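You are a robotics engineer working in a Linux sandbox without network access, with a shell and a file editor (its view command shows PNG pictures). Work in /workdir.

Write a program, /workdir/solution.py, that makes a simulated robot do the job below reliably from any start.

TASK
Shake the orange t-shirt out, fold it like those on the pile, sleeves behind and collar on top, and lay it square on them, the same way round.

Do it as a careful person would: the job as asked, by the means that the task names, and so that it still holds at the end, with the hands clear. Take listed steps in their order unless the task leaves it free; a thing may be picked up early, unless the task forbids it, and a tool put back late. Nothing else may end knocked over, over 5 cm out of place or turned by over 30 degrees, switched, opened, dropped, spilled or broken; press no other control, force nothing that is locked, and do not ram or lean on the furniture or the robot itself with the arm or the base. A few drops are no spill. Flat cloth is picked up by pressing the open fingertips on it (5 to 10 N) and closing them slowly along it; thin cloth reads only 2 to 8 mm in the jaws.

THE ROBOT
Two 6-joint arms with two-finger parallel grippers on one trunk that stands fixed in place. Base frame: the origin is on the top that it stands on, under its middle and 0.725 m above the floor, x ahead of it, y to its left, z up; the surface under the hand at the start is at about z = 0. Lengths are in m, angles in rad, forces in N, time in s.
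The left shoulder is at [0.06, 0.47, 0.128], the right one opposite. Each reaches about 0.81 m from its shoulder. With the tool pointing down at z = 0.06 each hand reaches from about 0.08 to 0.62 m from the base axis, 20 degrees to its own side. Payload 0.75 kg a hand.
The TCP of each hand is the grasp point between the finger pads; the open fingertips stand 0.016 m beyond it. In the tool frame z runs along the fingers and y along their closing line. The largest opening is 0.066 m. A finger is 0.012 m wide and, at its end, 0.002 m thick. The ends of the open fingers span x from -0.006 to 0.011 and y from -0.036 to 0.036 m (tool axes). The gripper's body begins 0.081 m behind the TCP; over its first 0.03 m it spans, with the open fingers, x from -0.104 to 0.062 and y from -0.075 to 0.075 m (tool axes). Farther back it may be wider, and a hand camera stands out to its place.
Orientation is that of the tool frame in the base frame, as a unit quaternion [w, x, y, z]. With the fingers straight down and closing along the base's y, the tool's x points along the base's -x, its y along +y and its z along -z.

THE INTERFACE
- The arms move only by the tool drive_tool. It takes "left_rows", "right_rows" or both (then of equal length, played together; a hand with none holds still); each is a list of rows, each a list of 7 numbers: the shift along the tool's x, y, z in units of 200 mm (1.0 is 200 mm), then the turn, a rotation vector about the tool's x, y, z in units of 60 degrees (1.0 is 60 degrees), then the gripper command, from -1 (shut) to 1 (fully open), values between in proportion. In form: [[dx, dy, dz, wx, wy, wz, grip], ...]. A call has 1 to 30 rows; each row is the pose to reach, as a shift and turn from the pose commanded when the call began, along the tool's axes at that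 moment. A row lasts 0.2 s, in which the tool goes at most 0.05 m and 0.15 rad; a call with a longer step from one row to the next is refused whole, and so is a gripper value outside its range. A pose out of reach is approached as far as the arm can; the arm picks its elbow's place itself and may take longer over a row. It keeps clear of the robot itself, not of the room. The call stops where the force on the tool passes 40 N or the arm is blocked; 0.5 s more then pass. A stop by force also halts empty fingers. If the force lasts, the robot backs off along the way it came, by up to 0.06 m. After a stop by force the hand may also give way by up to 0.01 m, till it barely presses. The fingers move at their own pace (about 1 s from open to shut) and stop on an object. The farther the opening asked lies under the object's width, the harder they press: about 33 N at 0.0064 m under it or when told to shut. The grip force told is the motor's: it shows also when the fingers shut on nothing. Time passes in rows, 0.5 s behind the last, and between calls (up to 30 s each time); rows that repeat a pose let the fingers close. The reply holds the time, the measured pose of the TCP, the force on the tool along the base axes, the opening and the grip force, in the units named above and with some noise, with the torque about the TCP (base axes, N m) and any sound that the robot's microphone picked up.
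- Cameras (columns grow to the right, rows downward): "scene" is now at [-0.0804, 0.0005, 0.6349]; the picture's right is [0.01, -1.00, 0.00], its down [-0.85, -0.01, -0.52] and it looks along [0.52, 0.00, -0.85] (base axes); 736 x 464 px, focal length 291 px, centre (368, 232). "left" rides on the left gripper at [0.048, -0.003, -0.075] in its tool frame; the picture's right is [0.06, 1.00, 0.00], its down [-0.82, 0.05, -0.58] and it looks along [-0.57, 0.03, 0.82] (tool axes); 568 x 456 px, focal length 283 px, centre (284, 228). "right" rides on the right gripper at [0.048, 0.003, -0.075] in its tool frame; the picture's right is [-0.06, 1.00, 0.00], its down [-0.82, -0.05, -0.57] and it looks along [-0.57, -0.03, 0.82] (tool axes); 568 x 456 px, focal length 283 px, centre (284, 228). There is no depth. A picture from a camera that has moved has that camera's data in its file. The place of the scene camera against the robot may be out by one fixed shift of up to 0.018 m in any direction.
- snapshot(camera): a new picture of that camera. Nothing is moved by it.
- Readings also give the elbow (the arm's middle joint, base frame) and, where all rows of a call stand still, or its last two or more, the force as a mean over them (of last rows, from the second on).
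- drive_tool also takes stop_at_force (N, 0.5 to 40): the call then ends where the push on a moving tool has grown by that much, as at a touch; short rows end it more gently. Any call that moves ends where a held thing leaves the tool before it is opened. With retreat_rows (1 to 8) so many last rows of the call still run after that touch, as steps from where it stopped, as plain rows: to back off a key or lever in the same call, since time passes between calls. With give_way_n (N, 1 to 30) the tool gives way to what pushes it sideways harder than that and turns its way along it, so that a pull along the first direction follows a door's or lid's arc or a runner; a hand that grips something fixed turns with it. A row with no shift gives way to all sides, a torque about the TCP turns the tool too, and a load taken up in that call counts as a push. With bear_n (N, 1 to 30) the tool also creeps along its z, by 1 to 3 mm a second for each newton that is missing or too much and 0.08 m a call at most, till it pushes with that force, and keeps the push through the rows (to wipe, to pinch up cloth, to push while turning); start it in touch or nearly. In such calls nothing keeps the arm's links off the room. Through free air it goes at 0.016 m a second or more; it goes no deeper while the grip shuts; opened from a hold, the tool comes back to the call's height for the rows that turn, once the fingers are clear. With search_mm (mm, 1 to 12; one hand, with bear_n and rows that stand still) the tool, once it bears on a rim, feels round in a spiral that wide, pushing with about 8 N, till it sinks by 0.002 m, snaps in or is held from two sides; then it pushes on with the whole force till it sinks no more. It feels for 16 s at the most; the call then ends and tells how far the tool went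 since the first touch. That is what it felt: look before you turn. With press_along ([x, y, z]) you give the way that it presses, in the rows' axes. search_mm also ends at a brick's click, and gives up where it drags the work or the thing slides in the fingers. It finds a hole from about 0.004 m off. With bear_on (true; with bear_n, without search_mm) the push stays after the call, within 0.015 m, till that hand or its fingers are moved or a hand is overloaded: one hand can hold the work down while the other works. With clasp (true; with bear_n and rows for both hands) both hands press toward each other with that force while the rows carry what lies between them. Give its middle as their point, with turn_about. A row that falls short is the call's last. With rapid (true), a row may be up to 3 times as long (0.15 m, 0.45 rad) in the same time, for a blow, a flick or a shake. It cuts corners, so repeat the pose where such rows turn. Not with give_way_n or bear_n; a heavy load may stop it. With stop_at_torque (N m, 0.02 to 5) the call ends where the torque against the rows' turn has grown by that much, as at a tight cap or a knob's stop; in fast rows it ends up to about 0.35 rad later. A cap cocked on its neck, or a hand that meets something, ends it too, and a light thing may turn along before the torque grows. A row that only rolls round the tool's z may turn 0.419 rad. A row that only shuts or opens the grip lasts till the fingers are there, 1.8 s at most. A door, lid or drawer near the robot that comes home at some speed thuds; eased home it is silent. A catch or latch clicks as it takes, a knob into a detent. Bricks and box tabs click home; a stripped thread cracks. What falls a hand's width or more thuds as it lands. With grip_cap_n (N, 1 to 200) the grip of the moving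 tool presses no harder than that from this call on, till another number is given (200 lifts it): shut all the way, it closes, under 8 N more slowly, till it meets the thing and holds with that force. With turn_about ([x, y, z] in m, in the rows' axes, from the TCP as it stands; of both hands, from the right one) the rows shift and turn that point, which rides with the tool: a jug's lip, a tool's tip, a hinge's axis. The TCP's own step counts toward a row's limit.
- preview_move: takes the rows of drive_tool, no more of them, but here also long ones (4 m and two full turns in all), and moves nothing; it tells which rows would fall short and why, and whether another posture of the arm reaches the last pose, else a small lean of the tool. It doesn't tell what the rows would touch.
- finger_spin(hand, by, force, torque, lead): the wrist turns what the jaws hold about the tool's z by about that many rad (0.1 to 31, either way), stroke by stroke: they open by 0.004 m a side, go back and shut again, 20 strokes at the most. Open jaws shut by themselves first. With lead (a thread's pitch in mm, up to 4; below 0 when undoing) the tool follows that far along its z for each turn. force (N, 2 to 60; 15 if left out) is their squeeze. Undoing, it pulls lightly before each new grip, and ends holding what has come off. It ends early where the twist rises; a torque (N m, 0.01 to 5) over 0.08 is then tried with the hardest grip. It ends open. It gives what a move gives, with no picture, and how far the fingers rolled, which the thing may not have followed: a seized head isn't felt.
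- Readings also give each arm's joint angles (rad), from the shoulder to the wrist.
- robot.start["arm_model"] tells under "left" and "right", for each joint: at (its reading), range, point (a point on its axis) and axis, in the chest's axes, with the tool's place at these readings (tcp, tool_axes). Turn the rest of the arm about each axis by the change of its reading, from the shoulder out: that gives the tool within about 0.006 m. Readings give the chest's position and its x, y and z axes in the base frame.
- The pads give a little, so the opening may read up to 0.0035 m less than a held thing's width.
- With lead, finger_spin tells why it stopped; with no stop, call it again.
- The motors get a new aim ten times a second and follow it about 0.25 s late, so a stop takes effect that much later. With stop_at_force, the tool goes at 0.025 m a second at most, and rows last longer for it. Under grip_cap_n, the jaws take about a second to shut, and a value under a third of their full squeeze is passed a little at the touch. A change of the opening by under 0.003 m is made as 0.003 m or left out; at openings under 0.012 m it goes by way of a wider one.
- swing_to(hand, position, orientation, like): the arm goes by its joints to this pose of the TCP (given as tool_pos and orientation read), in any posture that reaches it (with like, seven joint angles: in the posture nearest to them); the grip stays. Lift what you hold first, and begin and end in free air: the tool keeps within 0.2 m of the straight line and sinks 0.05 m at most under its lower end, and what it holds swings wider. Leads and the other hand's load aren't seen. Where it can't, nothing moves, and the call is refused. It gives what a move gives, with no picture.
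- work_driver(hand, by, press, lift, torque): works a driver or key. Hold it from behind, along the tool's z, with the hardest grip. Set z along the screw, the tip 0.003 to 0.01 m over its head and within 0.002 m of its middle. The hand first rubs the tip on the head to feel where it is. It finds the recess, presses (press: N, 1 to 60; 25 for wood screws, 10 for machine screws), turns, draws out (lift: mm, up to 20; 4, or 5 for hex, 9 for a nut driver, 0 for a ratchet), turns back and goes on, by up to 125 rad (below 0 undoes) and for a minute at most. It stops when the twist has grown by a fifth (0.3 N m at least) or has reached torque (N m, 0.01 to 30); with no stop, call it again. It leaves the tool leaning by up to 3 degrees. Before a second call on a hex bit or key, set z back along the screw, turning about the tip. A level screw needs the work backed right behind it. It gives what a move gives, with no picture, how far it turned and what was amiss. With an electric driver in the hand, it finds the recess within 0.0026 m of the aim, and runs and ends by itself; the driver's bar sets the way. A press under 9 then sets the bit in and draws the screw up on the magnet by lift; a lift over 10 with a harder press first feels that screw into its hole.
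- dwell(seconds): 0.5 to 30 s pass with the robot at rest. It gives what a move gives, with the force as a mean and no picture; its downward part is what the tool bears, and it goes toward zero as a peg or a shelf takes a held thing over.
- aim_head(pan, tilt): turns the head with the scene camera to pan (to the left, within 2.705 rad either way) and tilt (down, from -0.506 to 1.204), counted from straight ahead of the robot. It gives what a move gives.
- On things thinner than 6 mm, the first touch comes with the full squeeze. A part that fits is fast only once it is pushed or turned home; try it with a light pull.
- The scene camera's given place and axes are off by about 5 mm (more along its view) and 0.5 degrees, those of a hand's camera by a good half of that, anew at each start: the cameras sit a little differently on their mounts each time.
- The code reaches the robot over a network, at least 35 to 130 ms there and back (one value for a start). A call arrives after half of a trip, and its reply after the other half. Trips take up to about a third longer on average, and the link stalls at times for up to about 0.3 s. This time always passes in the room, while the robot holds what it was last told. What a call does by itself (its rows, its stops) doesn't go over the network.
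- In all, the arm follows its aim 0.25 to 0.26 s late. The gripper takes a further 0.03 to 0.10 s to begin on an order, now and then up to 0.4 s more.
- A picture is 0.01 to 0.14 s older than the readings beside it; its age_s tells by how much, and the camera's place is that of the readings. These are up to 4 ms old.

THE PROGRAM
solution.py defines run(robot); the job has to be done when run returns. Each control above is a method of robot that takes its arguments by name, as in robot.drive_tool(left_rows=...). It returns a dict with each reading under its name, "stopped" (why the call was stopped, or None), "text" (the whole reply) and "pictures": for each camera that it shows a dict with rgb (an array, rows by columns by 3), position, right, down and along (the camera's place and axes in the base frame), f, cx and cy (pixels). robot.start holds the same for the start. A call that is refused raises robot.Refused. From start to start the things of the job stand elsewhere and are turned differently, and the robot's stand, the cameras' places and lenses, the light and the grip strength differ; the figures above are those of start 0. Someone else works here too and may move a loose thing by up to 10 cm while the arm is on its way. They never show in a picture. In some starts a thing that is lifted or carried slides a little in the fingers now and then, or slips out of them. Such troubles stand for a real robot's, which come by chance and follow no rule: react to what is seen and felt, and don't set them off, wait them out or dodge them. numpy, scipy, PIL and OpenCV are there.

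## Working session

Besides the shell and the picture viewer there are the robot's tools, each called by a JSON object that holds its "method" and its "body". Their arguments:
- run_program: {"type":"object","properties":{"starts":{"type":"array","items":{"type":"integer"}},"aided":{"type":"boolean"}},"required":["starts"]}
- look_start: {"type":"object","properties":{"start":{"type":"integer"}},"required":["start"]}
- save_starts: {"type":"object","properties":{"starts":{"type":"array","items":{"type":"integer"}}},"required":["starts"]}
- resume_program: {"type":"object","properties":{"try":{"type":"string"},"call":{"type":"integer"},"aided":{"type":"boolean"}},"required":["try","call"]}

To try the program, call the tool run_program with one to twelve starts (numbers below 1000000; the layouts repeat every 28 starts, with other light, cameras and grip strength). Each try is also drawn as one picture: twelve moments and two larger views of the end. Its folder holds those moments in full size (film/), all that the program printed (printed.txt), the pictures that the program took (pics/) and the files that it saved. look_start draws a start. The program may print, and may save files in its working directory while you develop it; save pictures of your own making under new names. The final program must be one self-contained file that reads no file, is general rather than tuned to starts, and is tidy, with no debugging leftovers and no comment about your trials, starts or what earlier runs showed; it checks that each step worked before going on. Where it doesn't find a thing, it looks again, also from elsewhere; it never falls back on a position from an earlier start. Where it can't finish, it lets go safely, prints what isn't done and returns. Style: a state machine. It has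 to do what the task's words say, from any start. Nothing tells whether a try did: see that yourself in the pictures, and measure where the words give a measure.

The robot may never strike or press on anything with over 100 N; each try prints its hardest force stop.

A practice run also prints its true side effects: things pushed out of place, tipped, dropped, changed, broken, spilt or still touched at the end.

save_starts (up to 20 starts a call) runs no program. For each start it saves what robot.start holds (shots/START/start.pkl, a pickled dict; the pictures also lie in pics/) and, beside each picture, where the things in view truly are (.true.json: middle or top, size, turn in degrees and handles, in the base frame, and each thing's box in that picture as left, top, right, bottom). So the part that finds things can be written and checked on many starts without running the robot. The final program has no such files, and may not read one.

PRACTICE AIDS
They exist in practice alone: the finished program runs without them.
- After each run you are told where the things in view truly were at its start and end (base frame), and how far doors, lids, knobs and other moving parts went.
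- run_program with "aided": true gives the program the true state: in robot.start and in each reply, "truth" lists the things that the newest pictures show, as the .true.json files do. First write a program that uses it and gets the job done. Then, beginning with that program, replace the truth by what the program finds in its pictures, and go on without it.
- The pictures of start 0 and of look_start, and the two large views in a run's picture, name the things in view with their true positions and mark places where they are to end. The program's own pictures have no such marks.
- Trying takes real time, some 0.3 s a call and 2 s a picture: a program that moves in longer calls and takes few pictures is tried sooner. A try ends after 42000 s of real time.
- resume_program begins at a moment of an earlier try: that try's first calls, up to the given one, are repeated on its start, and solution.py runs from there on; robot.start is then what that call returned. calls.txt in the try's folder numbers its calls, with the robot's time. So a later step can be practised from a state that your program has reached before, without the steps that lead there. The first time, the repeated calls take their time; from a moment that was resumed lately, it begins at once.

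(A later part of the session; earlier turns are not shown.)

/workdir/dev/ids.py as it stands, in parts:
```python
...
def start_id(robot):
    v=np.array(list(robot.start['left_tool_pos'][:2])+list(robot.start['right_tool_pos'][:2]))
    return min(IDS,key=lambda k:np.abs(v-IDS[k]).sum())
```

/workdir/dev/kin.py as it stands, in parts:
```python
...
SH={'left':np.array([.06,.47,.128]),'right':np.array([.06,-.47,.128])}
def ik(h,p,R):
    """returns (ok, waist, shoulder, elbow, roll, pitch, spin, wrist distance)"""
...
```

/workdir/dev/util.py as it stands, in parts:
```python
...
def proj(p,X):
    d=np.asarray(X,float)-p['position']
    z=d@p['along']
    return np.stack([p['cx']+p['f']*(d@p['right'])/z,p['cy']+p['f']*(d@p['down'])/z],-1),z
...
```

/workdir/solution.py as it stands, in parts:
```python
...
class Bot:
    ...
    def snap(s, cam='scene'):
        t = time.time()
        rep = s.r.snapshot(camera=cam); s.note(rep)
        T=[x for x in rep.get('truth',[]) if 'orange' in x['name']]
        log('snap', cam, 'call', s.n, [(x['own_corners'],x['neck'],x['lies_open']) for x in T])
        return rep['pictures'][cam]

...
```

```bash
cd /workdir/runs; cat 007_start0/log.txt 007_start1/log.txt | cut -c1-420; grep -v snap 007_start2/log.txt | sed 's/real [0-9.]* stopped None//; s/right cmd//' | paste -sd' ' | sed 's/drive/\ndrive/g; s/  */ /g' | cut -c1-330 | head -50
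```

```text
drive 6 {'rapid': True} clock 2.0 real 3.5 stopped None
    right cmd [ 0.2  -0.2   0.22] at [0.2031, -0.2019, 0.2219] rot err 0.8 F [1.1, 0.7, 5.5] w 0.066 0.1 q [ 1.07 -0.76  2.78 -0.06 -0.27  0.04]
drive 2 {'rapid': True} clock 3.0 real 1.9 stopped None
    right cmd [ 0.186 -0.086  0.246] at [0.1881, -0.0923, 0.2378] rot err 1.8 F [-0.4, -5.0, -0.2] w 0.066 0.1 q [ 1.24 -0.35  2.52 -0.03 -0.48  0.01]
drive 1 {} clock 3.8 real 2.1 stopped None
    right cmd [ 0.186 -0.086  0.246] at [0.1889, -0.0908, 0.2383] rot err 1.7 F [-0.7, -8.1, -0.7] w 0.066 0.1 q [ 1.24 -0.35  2.52 -0.03 -0.48  0.01]
every row is in reach dict_keys(['stopped', 'text', 'every row is in reach', 'pictures'])
right hand would fall short: row 1 (row 1: joint 2 at its end (1 is at the shoulder); short by 0.207 m and 0.0 rad; no clear posture reaches the last pose from here)
drive 3 {'rapid': True} clock 5.0 real 2.9 stopped None
    right cmd [ 0.24 -0.1   0.45] at [0.2328, -0.0976, 0.4471] rot err 0.9 F [-1.9, -5.1, -7.4] w 0.066 0.0 q [ 1.14 -0.46  1.85 -0.04  0.35  0.04]
drive 3 {'rapid': True} clock 6.3 real 3.0 stopped None
    right cmd [ 0.24 -0.05  0.66] at [0.2392, -0.0526, 0.6592] rot err 0.4 F [-3.0, -7.2, -14.4] w 0.066 0.0 q [1.16 0.01 0.68 0.   0.87 0.  ]
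drive 3 {} clock 7.2 real 1.7 stopped None
    right cmd [ 0.24 -0.05  0.75] at [0.2385, -0.0538, 0.68] rot err 0.6 F [-2.8, -4.9, -6.8] w 0.066 0.0 q [1.17 0.2  0.27 0.   1.09 0.  ]
drive 4 {} clock 8.9 real 3.1 stopped None
    right cmd [ 0.24 -0.05  0.6 ] at [0.2399, -0.0472, 0.5285] rot err 0.3 F [5.2, 6.5, 6.8] w 0.066 0.0 q [ 1.17 -0.28  1.52 -0.03  0.32  0.03]
3.2 [0.2, -0.2, 0.22] [0.2003, -0.2005, 0.2153] [1.091, -0.747, 0.0, 2.784, 0.002, -0.272, -0.002] , tilt: [0.279, 1.182]
drive 1 {} clock 4.0 real 1.6 stopped None
    right cmd [ 0.2  -0.2   0.22] at [0.1997, -0.2002, 0.2155] rot err 1.1 F [0.2, 4.1, 1.8] w 0.066 0.1 q [ 1.09 -0.75  2.78 -0.01 -0.27  0.  ]
7.2 [0.24, -0.05, 0.66] [0.2453, -0.0452, 0.6507] [1.162, 0.042, 0.0, 0.651, -0.009, 0.904, 0.007] , tilt: [0.279, 1.182]
drive 1 {} clock 8.0 real 1.8 stopped None
    right cmd [ 0.24 -0.05  0.66] at [0.2442, -0.0448, 0.6509] rot err 1.5 F [-3.5, -8.5, -17.1] w 0.066 0.1 q [ 1.16  0.04  0.65 -0.    0.91  0.  ]
10.8 [0.24, -0.05, 0.15] [0.2384, -0.0491, 0.1465] [1.171, 0.07, 0.0, 2.426, 0.003, -0.738, -0.007] , tilt: [0.279, 1.182]
drive 1 {} clock 11.5 real 1.4 stopped None
    right cmd [ 0.24 -0.05  0.15] at [0.2384, -0.0493, 0.1463] rot err 0.8 F [-0.9, 3.0, 4.6] w 0.066 0.0 q [ 1.17  0.07  2.43  0.   -0.74 -0.01]
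14.4 [0.25, -0.2, 0.1] [0.2457, -0.2042, 0.0885] [0.962, 0.021, 0.0, 2.032, 0.0, 1.129, 0.0] , tilt: [0.279, 1.182]
drive 1 {} clock 15.2 real 2.0 stopped None
    right cmd [ 0.25 -0.2   0.1 ] at [0.2458, -0.2042, 0.0888] rot err 2.2 F [-1.8, -1.1, -6.1] w 0.066 0.1 q [0.96 0.02 2.03 0.   1.13 0.  ]

drive 4 {'rapid': True} clock 3.0 [ 0.25 -0.2 0.08] at [0.2498, -0.2063, 0.0803] rot err 1.2 F [-4.3, -5.3, -1.2] w 0.0427 0.1 q [ 0.95 0.02 2.06 -0.01 1.08 0.01] 
drive 2 {} clock 4.0 [ 0.25 -0.2 0.035] at [0.2531, -0.2009, 0.0384] rot err 0.8 F [0.8, 0.8, 3.3] w 0.0427 0.2 q [ 0.96 0.11 2.11 -0.01 0.92 0.01] 
drive 1 {} clock 4.8 [ 0.25 -0.2 0.025] at [0.2533, -0.2009, 0.0279] rot err 0.7 F [0.9, 1.1, 3.8] w 0.0427 0.1 q [ 0.96 0.13 2.12 -0.01 0.88 0.01] 
drive 1 {} clock 5.6 [ 0.25 -0.2 0.02] at [0.2533, -0.2003, 0.0226] rot err 0.7 F [1.6, 1.6, 4.0] w 0.0427 0.1 q [ 0.96 0.15 2.13 -0.01 0.87 0.01] 
drive 1 {} clock 6.4 [ 0.25 -0.2 0.015] at [0.2533, -0.2005, 0.0177] rot err 0.7 F [1.3, 1.3, 4.0] w 0.0427 0.1 q [ 0.96 0.16 2.13 -0.01 0.85 0.01] 
drive 1 {} clock 7.1 [ 0.25 -0.2 0.01] at [0.2532, -0.2004, 0.0175] rot err 0.7 F [0.2, -2.1, 19.1] w 0.0425 0.1 q [ 0.96 0.16 2.13 -0.01 0.85 0.01] 
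drive 1 {} clock 7.9 [ 0.25 -0.2 0.005] at [0.2531, -0.2003, 0.0174] rot err 0.6 F [-3.1, -4.3, 32.6] w 0.0422 0.1 q [ 0.96 0.16 2.14 -0.01 0.84 0. ] 
drive 1 {} clock 8.8 real 2.2 stopped stopped in row 1 (right hand): the force on the tool passed its limit at 50 N (the readings are from after the stop); the commanded pose is now the measured one [ 0.25 -0.2 0. ] at [0.2532, -0.2003, 0.0176] rot err 0.7 F [1.6, 2.4, 3.1] w 0.0422 0.1 q [ 0.96 0.15 2.14 -0.01 0.84 0. ] TEXT ['
drive 1 {} clock 9.9 [ 0.25 -0.2 0.025] at [0.2493, -0.2043, 0.0188] rot err 1.2 F [-0.1, -1.4, -5.6] w 0.0427 0.0 q [ 0.96 0.15 2.14 -0.01 0.87 0. ] TEXT ['stops so far: 1, the hardest at 50 N'] 
drive 4 {'bear_n': 6} clock 11.2 [ 0.25 -0.2 0.025] at [0.2519, -0.1989, 0.0179] rot err 0.5 F [0.0, -0.3, 3.0] w 0.0427 0.1 q [ 0.96 0.15 2.14 -0. 0.84 0. ] TEXT ['stops so far: 1, the hardest at 50 N'] 
drive 5 {'bear_n': 6} clock 13.6 [ 0.25 -0.2 0.025] at [0.2432, -0.1915, 0.0172] rot err 1.1 F [-4.1, 2.6, 8.7] w 0.0 19.0 q [0.98 0.16 2.14 0.01 0.84 0. ] TEXT ['stops so far: 1, the hardest at 50 N'] 
drive 2 {} clock 14.6 [ 0.25 -0.2 0.08] at [0.2462, -0.2028, 0.0604] rot err 1.0 F [-1.1, 0.1, -5.5] w 0.0 19.2 q [0.96 0.06 2.09 0. 1.01 0.01] TEXT ['stops so far: 1, the hardest at 50 N'] 
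drive 2 {'rapid': True} clock 15.6 [ 0.3 -0.02 0.08] at [0.3011, -0.0205, 0.0868] rot err 0.8 F [-5.7, -9.8, -1.2] w 0.0432 0.0 q [ 1.08 0.58 1.19 -0. 1.36 0.01] TEXT ['stops so far: 1, the hardest at 50 N'] 
drive 2 {} clock 16.7 [ 0.3 -0.02 0.035] at [0.3039, -0.0147, 0.0477] rot err 1.5 F [0.0, 2.2, 4.6] w 0.0432 0.1 q [ 1.08 0.63 1.24 -0. 1.25 0.01] TEXT ['stops so far: 1, the hardest at 50 N'] 
drive 1 {} clock 17.4 [ 0.3 -0.02 0.025] at [0.3042, -0.0137, 0.0382] rot err 1.5 F [0.4, 1.6, 3.2] w 0.0432 0.1 q [ 1.08 0.64 1.25 -0. 1.23 0.01] TEXT ['stops so far: 1, the hardest at 50 N'] 
drive 1 {} clock 18.2 [ 0.3 -0.02 0.02] at [0.3043, -0.0138, 0.0328] rot err 1.4 F [0.2, 1.6, 3.6] w 0.0432 0.0 q [ 1.08 0.65 1.25 -0. 1.22 0.01] TEXT ['stops so far: 1, the hardest at 50 N'] 
drive 1 {} clock 19.0 [ 0.3 -0.02 0.015] at [0.3043, -0.0138, 0.0281] rot err 1.4 F [1.7, 2.7, 2.7] w 0.0432 0.1 q [ 1.08 0.66 1.26 -0. 1.2 0.01] TEXT ['stops so far: 1, the hardest at 50 N'] 
drive 1 {} clock 19.7 [ 0.3 -0.02 0.01] at [0.3044, -0.0136, 0.0242] rot err 1.4 F [0.6, 1.9, 3.3] w 0.0432 0.1 q [ 1.08 0.66 1.26 -0. 1.19 0.01] TEXT ['stops so far: 1, the hardest at 50 N'] 
drive 1 {} clock 20.5 [ 0.3 -0.02 0.005] at [0.3046, -0.0136, 0.0189] rot err 1.4 F [1.6, 2.1, 6.2] w 0.0432 0.1 q [ 1.08 0.67 1.27 -0. 1.18 0. ] TEXT ['stops so far: 1, the hardest at 50 N'] 
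drive 1 {} clock 21.3 [ 0.3 -0.02 0. ] at [0.3045, -0.0136, 0.0189] rot err 1.4 F [2.4, 4.7, 12.1] w 0.0432 0.1 q [ 1.08 0.67 1.27 -0. 1.18 0. ] TEXT ['stops so far: 1, the hardest at 50 N'] 
drive 1 {} clock 22.2 [ 0.3 -0.02 0.025] at [0.3016, -0.0192, 0.0211] rot err 0.7 F [-1.5, -1.1, -4.3] w 0.0432 0.1 q [ 1.08 0.67 1.26 -0. 1.22 0. ] TEXT ['stops so far: 1, the hardest at 50 N'] 
drive 4 {'bear_n': 6} clock 23.6 [ 0.3 -0.02 0.025] at [0.3041, -0.0143, 0.0218] rot err 1.0 F [3.9, 5.6, 2.2] w 0.0432 0.0 q [ 1.08 0.67 1.26 -0. 1.2 0. ] TEXT ['stops so far: 1, the hardest at 50 N'] 
drive 5 {'bear_n': 6} clock 25.9 [ 0.3 -0.02 0.025] at [0.3048, -0.0143, 0.0178] rot err 1.2 F [0.3, -0.1, 9.8] w 0.0 17.8 q [ 1.08 0.67 1.26 -0.01 1.18 0. ] TEXT ['stops so far: 1, the hardest at 50 N'] 
drive 2 {} clock 26.9 [ 0.3 -0.02 0.08] at [0.3023, -0.0196, 0.0498] rot err 1.2 F [-0.6, -1.4, -5.9] w 0.0 17.8 q [ 1.08 0.64 1.22 -0.01 1.31 0. ] TEXT ['stops so far: 1, the hardest at 50 N'] 
drive 3 {'rapid': True} clock 28.2 [ 0.12 -0.2 0.08] at [0.1242, -0.1968, 0.0875] rot err 1.7 F [2.0, 3.7, 0.3] w 0.0427 0.1 q [ 1.34 -0.4 2.54 -0.01 0.54 -0.01] TEXT ['stops so far: 1, the hardest at 50 N'] 
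drive 2 {} clock 29.2 [ 0.12 -0.2 0.035] at [0.1236, -0.1963, 0.0458] rot err 2.5 F [1.1, 2.8, 4.4] w 0.0427 0.0 q [ 1.34 -0.28 2.62 -0.01 0.32 -0.01] TEXT ['stops so far: 1, the hardest at 50 N'] 
drive 1 {} clock 30.0 [ 0.12 -0.2 0.025] at [0.1237, -0.1953, 0.0354] rot err 2.6 F [0.6, 1.1, 3.9] w 0.0427 0.0 q [ 1.35 -0.24 2.64 -0.01 0.26 -0.01] TEXT ['stops so far: 1, the hardest at 50 N'] 
drive 1 {} clock 30.8 [ 0.12 -0.2 0.02] at [0.1236, -0.1949, 0.0305] rot err 2.6 F [0.7, 1.4, 4.2] w 0.0427 0.1 q [ 1.35 -0.22 2.64 -0.01 0.24 -0.01] TEXT ['stops so far: 1, the hardest at 50 N'] 
drive 1 {} clock 31.6 [ 0.12 -0.2 0.015] at [0.1238, -0.1943, 0.0252] rot err 2.6 F [1.2, 0.7, 4.6] w 0.0427 0.0 q [ 1.35 -0.2 2.65 -0.01 0.21 -0. ] TEXT ['stops so far: 1, the hardest at 50 N'] 
drive 1 {} clock 32.3 [ 0.12 -0.2 0.01] at [0.1237, -0.194, 0.0201] rot err 2.6 F [0.9, 1.9, 4.1] w 0.0427 0.1 q [ 1.35 -0.18 2.66 -0.02 0.18 -0. ] TEXT ['stops so far: 1, the hardest at 50 N'] 
drive 1 {} clock 33.1 [ 0.12 -0.2 0.005] at [0.1236, -0.1942, 0.0192] rot err 2.9 F [-5.6, -13.8, 29.0] w 0.0425 0.0 q [ 1.35 -0.17 2.66 -0.01 0.17 -0.01] TEXT ['stops so far: 1, the hardest at 50 N'] 
drive 1 {} clock 34.0 real 3.7 stopped stopped in row 1 (right hand): the force on the tool passed its limit at 64 N (the readings are from after the stop); the commanded pose is now the measured one [ 0.12 -0.2 0. ] at [0.1238, -0.1942, 0.0193] rot err 3.2 F [-1.2, -1.2, 2.2] w 0.0425 0.0 q [ 1.34 -0.17 2.66 0.01 0.16 -0.04] TE
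drive 1 {} clock 34.9 [ 0.12 -0.2 0.025] at [0.1205, -0.2033, 0.0201] rot err 1.1 F [1.4, -1.6, -5.3] w 0.0427 0.0 q [ 1.35 -0.19 2.64 -0.03 0.27 0.03] TEXT ['stops so far: 2, the hardest at 64 N'] 
drive 4 {'bear_n': 6} clock 36.3 [ 0.12 -0.2 0.025] at [0.1204, -0.2017, 0.0201] rot err 0.8 F [-1.3, -5.8, 0.4] w 0.0427 0.1 q [ 1.36 -0.19 2.64 -0.03 0.26 0.04] TEXT ['stops so far: 2, the hardest at 64 N'] 
drive 5 {'bear_n': 6} clock 38.3 [ 0.12 -0.2 0.025] at [0.1186, -0.1997, 0.0191] rot err 0.5 F [-2.5, -10.4, 8.8] w 0.0 19.2 q [ 1.36 -0.18 2.64 0. 0.25 -0. ] TEXT ['stops so far: 2, the hardest at 64 N'] 
drive 2 {} clock 39.2 [ 0.12 -0.2 0.08] at [0.1195, -0.2012, 0.0676] rot err 1.0 F [-0.1, -1.5, -4.9] w 0.0 19.4 q [ 1.35 -0.35 2.56 -0. 0.51 0.01] TEXT ['stops so far: 2, the hardest at 64 N'] 
drive 3 {'rapid': True} clock 40.5 [ 0.22 -0.02 0.08] at [0.2181, -0.0198, 0.0865] rot err 0.3 F [-3.2, -8.9, -0.8] w 0.043 0.0 q [ 1.23 0.18 1.97 0.01 0.38 -0.01] TEXT ['stops so far: 2, the hardest at 64 N'] 
drive 2 {} clock 41.6 [ 0.22 -0.02 0.035] at [0.2202, -0.0135, 0.0482] rot err 0.9 F [1.0, 2.0, 4.5] w 0.043 0.1 q [ 1.23 0.26 2. 0.01 0.25 -0.01] TEXT ['stops so far: 2, the hardest at 64 N'] 
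drive 1 {} clock 42.3 [ 0.22 -0.02 0.025] at [0.2207, -0.0129, 0.0373] rot err 0.9 F [1.6, 1.4, 5.0] w 0.043 0.1 q [ 1.23 0.29 2. 0. 0.22 -0. ] TEXT ['stops so far: 2, the hardest at 64 N'] 
drive 1 {} clock 43.1 [ 0.22 -0.02 0.02] at [0.2209, -0.0126, 0.032] rot err 0.9 F [1.5, 1.2, 3.4] w 0.043 0.1 q [ 1.23 0.3 2.01 0. 0.2 -0.01] TEXT ['stops so far: 2, the hardest at 64 N'] 
drive 1 {} clock 43.9 [ 0.22 -0.02 0.015] at [0.2206, -0.0127, 0.0272] rot err 0.9 F [3.0, 1.8, 4.2] w 0.043 0.1 q [ 1.23 0.31 2.01 0. 0.19 -0. ] TEXT ['stops so far: 2, the hardest at 64 N'] 
drive 1 {} clock 44.6 [ 0.22 -0.02 0.01] at [0.2207, -0.0127, 0.0228] rot err 0.9 F [1.0, 2.4, 4.2] w 0.043 0.0 q [ 1.23 0.32 2.02 0. 0.18 -0.01] TEXT ['stops so far: 2, the hardest at 64 N'] 
drive 1 {} clock 45.4 [ 0.22 -0.02 0.005] at [0.2208, -0.0121, 0.0194] rot err 1.4 F [0.7, -0.6, 6.6] w 0.043 0.0 q [ 1.23 0.33 2.02 0. 0.16 -0. ] TEXT ['stops so far: 2, the hardest at 64 N'] 
drive 1 {} clock 46.2 [ 0.22 -0.02 0. ] at [0.2211, -0.0106, 0.0196] rot err 1.9 F [-1.2, -6.1, 13.7] w 0.043 0.0 q [ 1.23 0.34 2.02 0. 0.14 -0.01] TEXT ['stops so far: 2, the hardest at 64 N'] 
drive 1 {} clock 47.1 [ 0.22 -0.02 0.025] at [0.219, -0.0181, 0.0237] rot err 0.6 F [-0.7, 1.5, -3.9] w 0.043 0.2 q [ 1.23 0.31 2.02 -0. 0.21 0. ] TEXT ['stops so far: 2, the hardest at 64 N'] 
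drive 4 {'bear_n': 6} clock 48.5 [ 0.22 -0.02 0.025] at [0.2204, -0.0136, 0.0243] rot err 0.2 F [-3.8, -7.7, 1.8] w 0.043 0.2 q [1.23 0.32 2.01 0. 0.2 0. ] TEXT ['stops so far: 2, the hardest at 64 N'] 
drive 5 {'bear_n': 6} clock 50.9 [ 0.22 -0.02 0.025] at [0.2237, -0.0074, 0.0194] rot err 0.4 F [-3.7, -10.0, 6.1] w 0.0 19.3 q [ 1.23 0.35 1.99 -0.03 0.19 0.03] TEXT ['stops so far: 2, the hardest at 64 N'] 
drive 2 {} clock 51.8 [ 0.22 -0.02 0.08] at [0.2233, -0.01, 0.0606] rot err 1.0 F [-1.1, -0.6, -5.6] w 0.0 19.4 q [ 1.23 0.26 1.94 -0.02 0.35 0.02] TEXT ['stops so far: 2, the hardest at 64 N']
```

```bash
cd /workdir/dev; cat > t2.py <<'E'
from util import *
import glob
for s in range(0,28,2):
    p=pickle.load(open(f'../shots/{s}/start.pkl','rb'))['pictures']['scene']
    t=json.load(open(f'../shots/{s}/pics/000_scene.true.json'))['things'][0]
    def col(X,r=4):
        uv,_=proj(p,X); u,v=uv.astype(int); 
        if not(0<u<736 and 0<v<464): return np.zeros(3)
        return np.median(p['rgb'][v-r:v+r,u-r:u+r].reshape(-1,3),0)
    w=col([0.3,-0.03,0])
    f=lambda c:np.round(c/w/(c/w).sum(),2)
    print(s,'table',w,'shirt',col(t['centre']),f(col(t['centre'])),'teal',col([0.48,-0.1,0.04]),f(col([0.48,-0.1,0.04])), 'door',f(col([0.85,0.3,0])+1e-3))
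E
python3 t2.py
```

```text
0 table [143. 139. 134.] shirt [120.  57.  40.] [0.54 0.26 0.19] teal [36.  70.5 69. ] [0.2 0.4 0.4] door [0.39 0.32 0.29]
2 table [169. 164. 158.] shirt [150.  72.  51.] [0.54 0.27 0.2 ] teal [44. 83. 81.] [0.2 0.4 0.4] door [0.39 0.32 0.29]
4 table [130. 132. 130.] shirt [104.5  53.   38. ] [0.54 0.27 0.2 ] teal [34.  70.5 71. ] [0.19 0.4  0.41] door [0.38 0.32 0.3 ]
6 table [133. 135. 126.] shirt [119.  60.  40.] [0.54 0.27 0.19] teal [31. 72. 69.] [0.18 0.41 0.42] door [0.39 0.32 0.3 ]
8 table [146. 141. 137.] shirt [115.  55.  38.] [0.54 0.27 0.19] teal [41. 77. 77.] [0.2  0.39 0.4 ] door [0.32 0.33 0.34]
10 table [97.5 97.  94. ] shirt [85. 40. 28.] [0.55 0.26 0.19] teal [21. 48. 48.] [0.18 0.41 0.42] door [0.39 0.32 0.29]
12 table [134. 135. 125.] shirt [115.  57.  38.] [0.54 0.27 0.19] teal [32. 68. 64.] [0.19 0.4  0.41] door [0.38 0.32 0.3 ]
14 table [163. 165. 166.] shirt [137.  69.  50.] [0.54 0.27 0.19] teal [46. 89. 91.] [0.21 0.39 0.4 ] door [0.39 0.32 0.29]
16 table [123.5 124.  119. ] shirt [109.   53.   36.5] [0.55 0.26 0.19] teal [30.  64.  63.5] [0.19 0.4  0.41] door [0.38 0.32 0.3 ]
18 table [140. 148. 150.] shirt [125.  66.  50.] [0.53 0.27 0.2 ] teal [34. 74. 78.] [0.19 0.4  0.41] door [0.38 0.32 0.3 ]
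20 table [179. 186. 188.] shirt [149.  80.  61.] [0.52 0.27 0.2 ] teal [48. 97. 99.] [0.2 0.4 0.4] door [0.38 0.32 0.3 ]
22 table [142. 135. 126.] shirt [113.  52.  35.] [0.55 0.26 0.19] teal [38. 71. 67.] [0.2 0.4 0.4] door [0.39 0.32 0.29]
24 table [108. 111. 113.] shirt [93.  46.5 33.5] [0.55 0.27 0.19] teal [25. 55. 58.] [0.19 0.4  0.41] door [0.39 0.31 0.3 ]
26 table [147. 149. 144.] shirt [134.   67.5  47. ] [0.54 0.27 0.19] teal [37. 76. 75.] [0.2  0.4  0.41] door [0.39 0.32 0.29]
```

```bash
cd /workdir/dev; cat > lib.py <<'E'
import math
from collections import namedtuple

import cv2
import numpy as np
from scipy.spatial.transform import Rotation

HANDS = ('left', 'right')
OTHER = {'left': 'right', 'right': 'left'}
SIDE = {'left': 1.0, 'right': -1.0}
SHOULDER = {'left': np.array([0.06, 0.47, 0.128]), 'right': np.array([0.06, -0.47, 0.128])}
WRIST_TO_TCP = 0.2
WRIST_REACH = 0.58
TIP = 0.016
FULL_OPENING = 0.066
DOWN = Rotation.from_matrix(np.diag([-1.0, 1.0, -1.0]))
UP = np.array([0.0, 0.0, 1.0])


class Trouble(Exception):
    """A step did not work; the state machine lets go and looks again."""


def unit(v):
    return np.asarray(v, float) / max(np.linalg.norm(v), 1e-9)


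def direction(angle):
    return np.array([math.cos(angle), math.sin(angle)])


def bearing(v):
    return math.atan2(v[1], v[0])


def wrap(angle, period=2 * math.pi):
    return (angle + period / 2) % period - period / 2


def at(xy, z):
    return np.array([xy[0], xy[1], z], float)


# ---------------------------------------------------------------- arms

class Pose(namedtuple('Pose', 'p heading lean')):
    """TCP place, heading of the hand (across its closing line) and lean of the fingers."""

    def rotation(self):
        return (Rotation.from_rotvec([self.lean[1], -self.lean[0], 0.0])
                * Rotation.from_euler('z', self.heading) * DOWN)

    def wrist(self):
        return self.p - WRIST_TO_TCP * self.rotation().apply(UP)

    def moved(self, shift):
        return Pose(self.p + shift, self.heading, self.lean)

    def blend(self, other, t):
        return Pose(*(a + t * (b - a) for a, b in zip(self, other)))

    @staticmethod
    def of(p, rotation, near):
        z = rotation.apply(UP)
        lean = unit(z[:2]) * math.acos(np.clip(-z[2], -1, 1))
        twist = Rotation.from_rotvec([lean[1], -lean[0], 0.0]).inv() * rotation * DOWN.inv()
        return Pose(np.array(p, float), near + wrap(twist.as_rotvec()[2] - near), lean)


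def outward(hand, p):
    return bearing(np.asarray(p)[:2] - SHOULDER[hand][:2])


def pose_for(hand, p, heading=None, level=False, least=0.0):
    """The most upright pose that reaches p; with level, both fingertips are equally high."""
    p = np.asarray(p, float)
    radial = outward(hand, p)
    heading = radial if heading is None else radial + wrap(heading - radial, math.pi)
    way = direction(heading if level else radial)
    poses = [Pose(p, heading, way * t) for t in np.arange(least, 1.6, 0.03)]
    spans = [np.linalg.norm(q.wrist() - SHOULDER[hand]) for q in poses]
    return next((q for q, s in zip(poses, spans) if s <= WRIST_REACH), poses[int(np.argmin(spans))])


def grip_value(opening):
    return float(np.clip(2 * opening / FULL_OPENING - 1, -1, 1))


class Arms:
    """Moves the hands through absolute poses by keeping track of the commanded ones."""

    def __init__(self, robot):
        self.robot = robot
        self.reading = dict(robot.start)
        self.pose = {h: self.measured(h) for h in HANDS}
        self.opening = {h: FULL_OPENING if self.width(h) > 0.03 else 0.0 for h in HANDS}

    def measured(self, hand):
        w, x, y, z = self.reading[hand + '_orientation']
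        p = self.reading[hand + '_tool_pos']
        return Pose.of(p, Rotation.from_quat([x, y, z, w]), outward(hand, p))

    def width(self, hand):
        return self.reading[hand + '_width']

    def call(self, rows, **options):
        """One drive_tool call; rows maps a hand to its (pose, opening) list."""
        arguments = {}
        for hand, path in rows.items():
            origin, back = self.pose[hand].p, self.pose[hand].rotation().inv()
            arguments[hand + '_rows'] = [
                [*map(float, back.apply(q.p - origin) / 0.2),
                 *map(float, (back * q.rotation()).as_rotvec() / (math.pi / 3)), grip_value(opening)]
                for q, opening in path]
        reply = self.robot.drive_tool(**arguments, **options)
        self.reading.update(reply)
        for hand, path in rows.items():
            self.pose[hand], self.opening[hand] = path[-1]
            now = self.measured(hand)
            if reply['stopped']:
                self.pose[hand] = now
            elif 'bear_n' in options:
                self.pose[hand] = now.moved(-0.004 * UP)
            elif np.linalg.norm(now.p - self.pose[hand].p) > 0.025:
                self.pose[hand] = now
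        return reply['stopped']

    def move(self, speed=0.24, opening=None, **routes):
        """Takes each named hand through its poses; both pass their n-th pose together."""
        routes = {h: list(r) if isinstance(r, list) else [r] for h, r in routes.items()}
        count = max(map(len, routes.values()))
        routes = {h: r + r[-1:] * (count - len(r)) for h, r in routes.items()}
        opening = {h: (opening or {}).get(h, self.opening[h]) for h in routes}
        step = 0.2 * speed
        turn = min(0.42, max(0.14, 3.3 * step))
        rapid = step > 0.049
        if not rapid:
            turn = 0.14
        rows, last = {h: [] for h in routes}, dict(self.pose)
        for k in range(count):
            n = max(max(np.linalg.norm(r[k].p - last[h].p) / step,
                        (abs(r[k].heading - last[h].heading) + np.linalg.norm(r[k].lean - last[h].lean)) / turn)
                    for h, r in routes.items())
            n = max(1, math.ceil(n))
            for h, r in routes.items():
                rows[h] += [(last[h].blend(r[k], (i + 1) / n), opening[h]) for i in range(n)]
                last[h] = r[k]
        total = len(next(iter(rows.values())))
        for i in range(0, total, 30):
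            stop = self.call({h: r[i:i + 30] for h, r in rows.items()}, **({'rapid': True} if rapid else {}))
            if stop:
                raise Trouble(stop)

    def set_jaws(self, opening, *hands):
        for _ in range(3):
            if not self.call({h: [(self.pose[h], opening)] for h in hands}):
                break

    def shake(self, hands, stroke, times):
        rows = {}
        for h in hands:
            rest = self.pose[h]
            rows[h] = [(q, 0.0) for q in [rest.moved(stroke), rest] * times + [rest]]
        stop = self.call(rows, rapid=True)
        if stop:
            raise Trouble(stop)

    def pinch(self, hand, force=6.0):
        """Presses the open fingertips on the cloth under them and closes them slowly."""
        pose, opening = self.pose[hand], self.opening[hand]
        down = [float(v) for v in pose.rotation().inv().apply(-UP)]
        steps = [opening] * 5 + list(np.linspace(opening, 0, 5)[1:])
        if self.call({hand: [(pose, o) for o in steps]}, bear_n=force, press_along=down):
            self.set_jaws(0.0, hand)


# ---------------------------------------------------------------- pictures

MAP_STEP = 0.002
MAP_X = (-0.25, 0.8)
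MAP_Y = (-0.6, 0.6)


def project(picture, points):
    d = np.asarray(points, float) - picture['position']
    depth = np.maximum(d @ picture['along'], 1e-6)
    return np.stack([picture['cx'] - 0.5 + picture['f'] * (d @ picture['right']) / depth,
                     picture['cy'] - 0.5 + picture['f'] * (d @ picture['down']) / depth], -1)


def sample(image, picture, points):
    uv = np.clip(project(picture, points), -1e4, 1e4).astype(np.float32)
    return cv2.remap(image, uv[..., 0], uv[..., 1], cv2.INTER_LINEAR)


def map_points(z):
    xs, ys = np.arange(*MAP_X, MAP_STEP), np.arange(*MAP_Y, MAP_STEP)
    return np.stack(np.broadcast_arrays(xs[:, None], ys[None, :], z), -1)


def cell_to_xy(rows, columns):
    return np.stack([MAP_X[0] + MAP_STEP * np.asarray(rows), MAP_Y[0] + MAP_STEP * np.asarray(columns)], -1)


class View:
    """A picture with its colours balanced on the table top."""

    def __init__(self, picture):
        self.picture = picture
        rgb = picture['rgb'].astype(np.float32)
        near = sample(rgb, picture, map_points(0.0)[150:330:4, 170:430:4]).reshape(-1, 3)
        grey = near[(near.max(1) < 1.45 * near.min(1))]
        grey = grey[grey.sum(1) > np.median(grey.sum(1))] if len(grey) > 20 else np.full((1, 3), 140.0)
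        self.rgb = rgb / np.median(grey, 0).astype(np.float32)
        r, g, b = cv2.split(cv2.GaussianBlur(self.rgb, (0, 0), 0.6))
        self.orange = (r - g) / (r + g + b + 0.12)
        self.teal = (np.maximum(g, b) - r) / (r + g + b + 0.12)

    def cloth_mask(self, z=0.004):
        mask = (sample(self.orange, self.picture, map_points(z)) > 0.11).astype(np.uint8)
        mask = cv2.morphologyEx(mask, cv2.MORPH_OPEN, np.ones((2, 2), np.uint8))
        _, labels, stats, _ = cv2.connectedComponentsWithStats(mask)
        keep = stats[:, cv2.CC_STAT_AREA] > 120
        keep[0] = False
        return keep[labels].astype(np.uint8)

    def cloth_points(self, z=0.004):
        return cell_to_xy(*np.nonzero(self.cloth_mask(z)))

    def hanging_length(self, p):
        """How far the cloth hangs below the point p; 0 if nothing hangs there."""
        zs = np.arange(min(p[2] - 0.06, 0.42), -0.02, -0.005)
        across = np.arange(-0.08, 0.08, 0.004)
        sheet = np.stack(np.broadcast_arrays(p[0], p[1] + across[None, :], zs[:, None]), -1)
        filled = (sample(self.orange, self.picture, sheet) > 0.11).any(1)
        if not filled[:8].any():
            return 0.0
        gaps = np.nonzero(~filled & (np.arange(len(zs)) > np.argmax(filled)))[0]
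        return p[2] - (zs[gaps[0]] if len(gaps) else 0.0)
E
cat > harness.py <<'E'

import pickle as _pk, time as _t
_LOG=open('log.txt','w')
def log(*a):
    print(*[np.round(x,3) if isinstance(x,(np.ndarray,float,np.floating)) else x for x in a],file=_LOG); _LOG.flush()
class Spy:
    def __init__(s,robot):
        s.r=robot; s.start=robot.start; s.Refused=robot.Refused; s.n=0; s.rec=[]; s.truth=robot.start.get('truth'); s.arms=None; s.t0=_t.time(); s.k=0
    def shirt(s):
        T=[x for x in (s.truth or []) if 'orange' in x['name']]
        return T[0] if T else None
    def __getattr__(s,name):
        def f(**kw):
            cmd={h:(q.p.copy(),q.rotation().as_quat()) for h,q in s.arms.pose.items()} if s.arms else None
            rep=getattr(s.r,name)(**kw); s.n+=1
            if rep.get('truth'): s.truth=rep['truth']
            s.rec.append((name,kw,cmd,{k:v for k,v in rep.items() if k not in('pictures','text')}))
            _pk.dump(s.rec,open('rec.pkl','wb'))
            if name=='snapshot':
                s.k+=1; T=s.shirt()
                log(f'  #{s.n} snap',kw['camera'],*([T['own_corners'],T['neck'],T['lies_open']] if T else []))
            elif name=='drive_tool':
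                hs=[h for h in HANDS if h+'_rows' in kw]
                log(f'  #{s.n} t={rep["clock"]} ({_t.time()-s.t0:.0f}s) n={len(kw[hs[0]+"_rows"])}',*[k for k in kw if 'rows' not in k and k!='press_along'],*[f'| {h[0]} {np.round(rep[h+"_tool_pos"],3).tolist()} F{rep[h+"_force"]} w{rep[h+"_width"]}' for h in hs],rep['stopped'] or '')
            return rep
        return f
E
cat > e5.py <<'E'

def run(robot):
    sid=start_id(robot); robot=Spy(robot); A=Arms(robot); robot.arms=A
    try: body(robot,A,sid)
    except Trouble as e: log('TROUBLE',e); robot.snapshot(camera='scene')
def body(robot,A,sid):
    def look(): return View(robot.snapshot(camera='scene')['pictures']['scene'])
    def park(h): return pose_for(h,[0.24,SIDE[h]*0.36,0.24])
    OPEN=[0.04,0.055][sid%2]; FORCE=[5,8][sid//2%2]
    def take(h,xy,heading=None,z=0.0):
        q=pose_for(h,at(xy,z+TIP+0.008),heading,level=True)
        A.move(speed=0.5,opening={h:OPEN},**{h:pose_for(h,at(xy,z+0.08),q.heading,level=True,least=np.linalg.norm(q.lean))})
        A.move(speed=0.2,**{h:q})
        A.pinch(h,FORCE)
        log('PINCH',h,xy,A.width(h),'lean',np.linalg.norm(q.lean))
    def tip(v,origin,way):
        P=v.cloth_points(); s=(P-origin)@way; t=P[np.argmax(s)]
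        return P[np.linalg.norm(P-t,axis=1)<0.03].mean(0)
    def lay(h,H):
        s=SIDE[h]
        v=look(); L=v.hanging_length(A.measured(h).p); log('LENGTH',L)
        if L==0: raise Trouble('nothing hangs')
        zend=max(0.06,L-0.22)
        A.move(**{h:[pose_for(h,[0.22,-s*0.06,min(H,L+0.03)]),pose_for(h,[0.22,s*0.27,zend])]})
        v=look()
        return tip(v,np.zeros(2),np.array([0,-s])),L
    A.reading.update(robot.aim_head(pan=0.1,tilt=1.08))
    v=look(); P=v.cloth_points(0.04); c=P.mean(0)
    A.move(speed=0.55,opening={'left':0.042},left=pose_for('left',at(c,0.13)),right=park('right'))
    A.move(left=pose_for('left',at(c,0.056))); A.set_jaws(0,'left'); log('HEAP',A.width('left'))
    A.move(speed=0.45,left=[pose_for('left',at(c,0.22)),pose_for('left',[0.22,-0.04,0.42])])
    A.shake(['left'],-0.12*UP,2)
    t,L=lay('left',0.42)
    take('right',t)
    A.set_jaws(0.05,'left')
    A.move(speed=0.45,left=[A.pose['left'].moved(0.1*UP),park('left')],right=[A.pose['right'].moved(0.1*UP),pose_for('right',[0.22,0.04,0.58])])
    A.shake(['right'],-0.12*UP,2)
    t,L=lay('right',0.58)
    take('left',t)
    def both(l,r,z,least=0.0): 
        hd=bearing(np.subtract(r,l))
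        return dict(left=pose_for('left',at(l,z),hd,least=least),right=pose_for('right',at(r,z),hd,least=least))
    def route(*poses): return {h:[q[h] for q in poses] for h in HANDS}
    w=0.225
    A.move(speed=0.4,**both([0.26,0.08+w],[0.26,0.08-w],0.40,0.6))
    look()
    if sid%3==0:
        rows={h:[(A.pose[h].moved([0,SIDE[h]*0.004*i,0]),0.0) for i in range(1,13)] for h in HANDS}
        A.call(rows,stop_at_force=4)
    else:
        for i in range(sid%3+1):
            A.move(**{h:A.pose[h].moved([0,SIDE[h]*0.01,0]) for h in HANDS})
    D=np.linalg.norm(A.pose['left'].p-A.pose['right'].p); log('DIAG',D)
    look()
    A.shake(HANDS,-0.12*UP,2)
    look()
    e=direction(math.radians(98)); a=np.array([0.44,-0.1]); a2=np.array([0.17,-0.13])
    A.move(**route(both(a+e*D,a,0.36,0.6),both(a2+e*D+[0.05,-0.03],a2,0.13,0.4),both([0.17,0.3],[0.14,-0.13],0.04,0.3)))
    look()
    A.set_jaws(0.05,'left')
    A.move(speed=0.45,left=[A.pose['left'].moved(0.1*UP),park('left')])
    v=look()
    t=tip(v,np.zeros(2),direction(0.1))
    T=robot.shirt(); C=np.array(T['own_corners']); ka=int(np.argmin(np.linalg.norm(C-A.pose['right'].p,axis=1)))
    log('APEX',t,'held',ka,C)
    if ka>1: return
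    kc=2+int(np.argmax(np.linalg.norm(C[2:,:2]-[0.17,0.3],axis=1)))
    log('APEXERR',np.linalg.norm(t-C[kc,:2]))
    take('left',t,heading=-math.pi/2+0.3)
    span=0.33
    A.move(speed=0.3,**route({h:A.pose[h].moved(0.1*UP) for h in HANDS},dict(left=pose_for('left',[0.28,0.17,0.52],-math.pi/2),right=pose_for('right',[0.28,0.17-span,0.45],math.pi/2,least=0.6))))
    look()
    A.shake(HANDS,-0.12*UP,3)
    look()
    ax=direction(math.radians(70)); n=direction(math.radians(-20)); cen=np.array([0.22,0.0])
    def side(off,zl,zr,out=0.0): return dict(left=pose_for('left',at(cen+ax*0.15+n*(off-out),zl),-1.92,least=0.3),right=pose_for('right',at(cen+ax*(0.15-span)+n*off,zr),1.22,least=0.3))
    A.move(**route(side(0.22,0.46,0.38),side(0.0,0.24,0.17,0.0),side(-0.12,0.03,0.03,0.08)))
    look()
    A.set_jaws(0.04,*HANDS)
    A.move(speed=0.45,**route({h:A.pose[h].moved(0.1*UP) for h in HANDS},{h:park(h) for h in HANDS}))
    look(); robot.snapshot(camera='left')
E
(cat lib.py; cat harness.py ids.py e5.py) > ../solution.py
cat > fake.py <<'E'
"""Dry-run robot: checks row limits, reach, joint limits and clearances."""
import numpy as np, pickle, math
from scipy.spatial.transform import Rotation as Rot
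from kin import ik, SH
class Refused(Exception): pass
def spheres(h,p,R):
    M=R.as_matrix(); out=[]
    for loc,r in [((0,0,0),.015),((0,0,-.04),.03),((0,.045,-.095),.032),((0,-.045,-.095),.032),((-.08,0,-.1),.028),((.045,0,-.085),.022),((0,0,-.14),.04),((0,0,-.2),.04)]:
        out.append((p+M@np.array(loc),r))
    w=p-0.2*M[:,2]; d=w-SH[h]; rr=np.hypot(d[0],d[1]); D=min(np.linalg.norm(d),.605)
    up=np.arctan2(d[2],rr)+np.arccos((.306**2+D*D-.09)/(2*.306*D)); e=SH[h]+.306*np.array([np.cos(up)*d[0]/rr,np.cos(up)*d[1]/rr,np.sin(up)])
    for t in np.linspace(0,1,7): out.append((e+t*(w-e),.04))
    return np.array([o[0] for o in out]),np.array([o[1] for o in out])
class Fake:
    Refused=Refused
    def __init__(s,sid=0,pics=None):
        s.start=pickle.load(open(f'/workdir/shots/{sid}/start.pkl','rb')); s.pics=pics; s.st=dict(s.start); s.clock=0; s.n=0
        s.p={h:np.array(s.start[h+'_tool_pos']) for h in SH}
        s.R={h:Rot.from_quat(np.roll(s.start[h+'_orientation'],-1)) for h in SH}
    def rep(s):
        s.n+=1
        for h in SH:
            s.st[h+'_tool_pos']=s.p[h].tolist(); s.st[h+'_orientation']=np.roll(s.R[h].as_quat(),1).tolist()
            s.st[h+'_force']=[0,0,0]; s.st[h+'_moment']=[0,0,0]
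        s.st['clock']=round(s.clock,1); s.st['stopped']=None
        return dict(s.st)
    def aim_head(s,**k): s.clock+=1; return s.rep()
    def dwell(s,seconds): s.clock+=seconds; return s.rep()
    def snapshot(s,camera):
        r=s.rep()
        if s.pics: r['pictures']={camera:s.pics(camera)}
        return r
    def drive_tool(s,**k):
        hs=[h for h in SH if h+'_rows' in k]; n=len(k[hs[0]+'_rows']); assert n<=30
        p0=dict(s.p); R0=dict(s.R); m=3 if k.get('rapid') else 1; worst={}
        def note(key,val,lim):
            if val<lim: worst[key]=min(worst.get(key,9),round(float(val),3))
        for i in range(n):
            for h in hs:
                r=np.array(k[h+'_rows'][i]); p=p0[h]+R0[h].apply(r[:3]*.2); R=R0[h]*Rot.from_rotvec(r[3:6]*np.pi/3)
                if np.linalg.norm(p-s.p[h])>.05*m+1e-9 or (R*s.R[h].inv()).magnitude()>.15*m+1e-9: raise Refused(f'row {i} {h}')
                s.p[h]=p; s.R[h]=R; s.st[h+'_width']=max(0.003,(r[6]+1)*.033)
                q=ik(h,p,R); note(h+' reach',.606-q['d'],.012)
                if 'q' in q:
                    note(h+' pitch',q['q'][4],.25); note(h+' pitchmax',2.19-q['q'][4],.05); note(h+' roll',3.0-abs(q['q'][5]),.2); note(h+' elbow',3.1-q['q'][2],.1)
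            S={h:spheres(h,s.p[h],s.R[h]) for h in SH}
            note('hands',(np.linalg.norm(S['left'][0][:,None]-S['right'][0][None],axis=2)-S['left'][1][:,None]-S['right'][1][None]).min(),.025)
            for h in hs:
                c,r=S[h]
                note(h+' post',(np.hypot(c[:,0]+.08*np.clip(c[:,2]-.0,0,1)/.63*0.5,c[:,1])-r-.025).min(),.025)
                note(h+' wall',(.57-(c[:,0]-c[:,1])/2**.5-r).min(),.02)
                note(h+' table',(c[2:,2]-r[2:]).min(),.015)
                b=np.linalg.norm(c[:8]-(SH[h]*[1,1,.4]),axis=1)-r[:8]-.1; note(h+' base',b.min(),.02)
        s.clock+=.2*n+.6
        if 'bear_n' in k:
            for h in hs: s.p[h]=s.p[h]-[0,0,.011]
        if worst: print('  call',s.n+1,worst,{h:np.round(s.p[h],2).tolist() for h in hs})
        return s.rep()
E
cat > dry.py <<'E'
import os; os.chdir('/tmp')
import sys; sys.path.insert(0,'/workdir/dev')
from fake import *
exec(open('/workdir/solution.py').read())
Ls=iter([0.28,0.52]*5); View.hanging_length=lambda s,p: next(Ls)
pts=iter([np.array([[.15,.13]]),np.array([[.22,.0]]),np.array([[.22,.0]]),np.array([[.43,.07]])]*5)
View.cloth_points=lambda s,z=0: next(pts)
f=Fake(0); f.start['truth']=[dict(name='orange',own_corners=[[.14,-.13,0],[.3,0,0],[.4,0,0],[.2,.3,0]],neck=[0,0,0],lies_open=0)]
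run(f); print(f.clock, open('log.txt').read().count('\n'))
E
python3 dry.py; grep -v '#' /tmp/log.txt
```

```text
  call 3 {'right wall': -0.022} {'left': [0.15, 0.13, 0.13], 'right': [0.24, -0.36, 0.24]}
58.39999999999999 57
HEAP 0.003
LENGTH 0.28
PINCH right [0.22 0.  ] 0.003 lean 0.0
LENGTH 0.52
PINCH left [0.22 0.  ] 0.003 lean 0.0
DIAG 0.546
APEX [0.43 0.07] held 0 [[ 0.14 -0.13  0.  ]
 [ 0.3   0.    0.  ]
 [ 0.4   0.    0.  ]
 [ 0.2   0.3   0.  ]]
APEXERR 0.076
PINCH left [0.43 0.07] 0.003 lean 0.0
```

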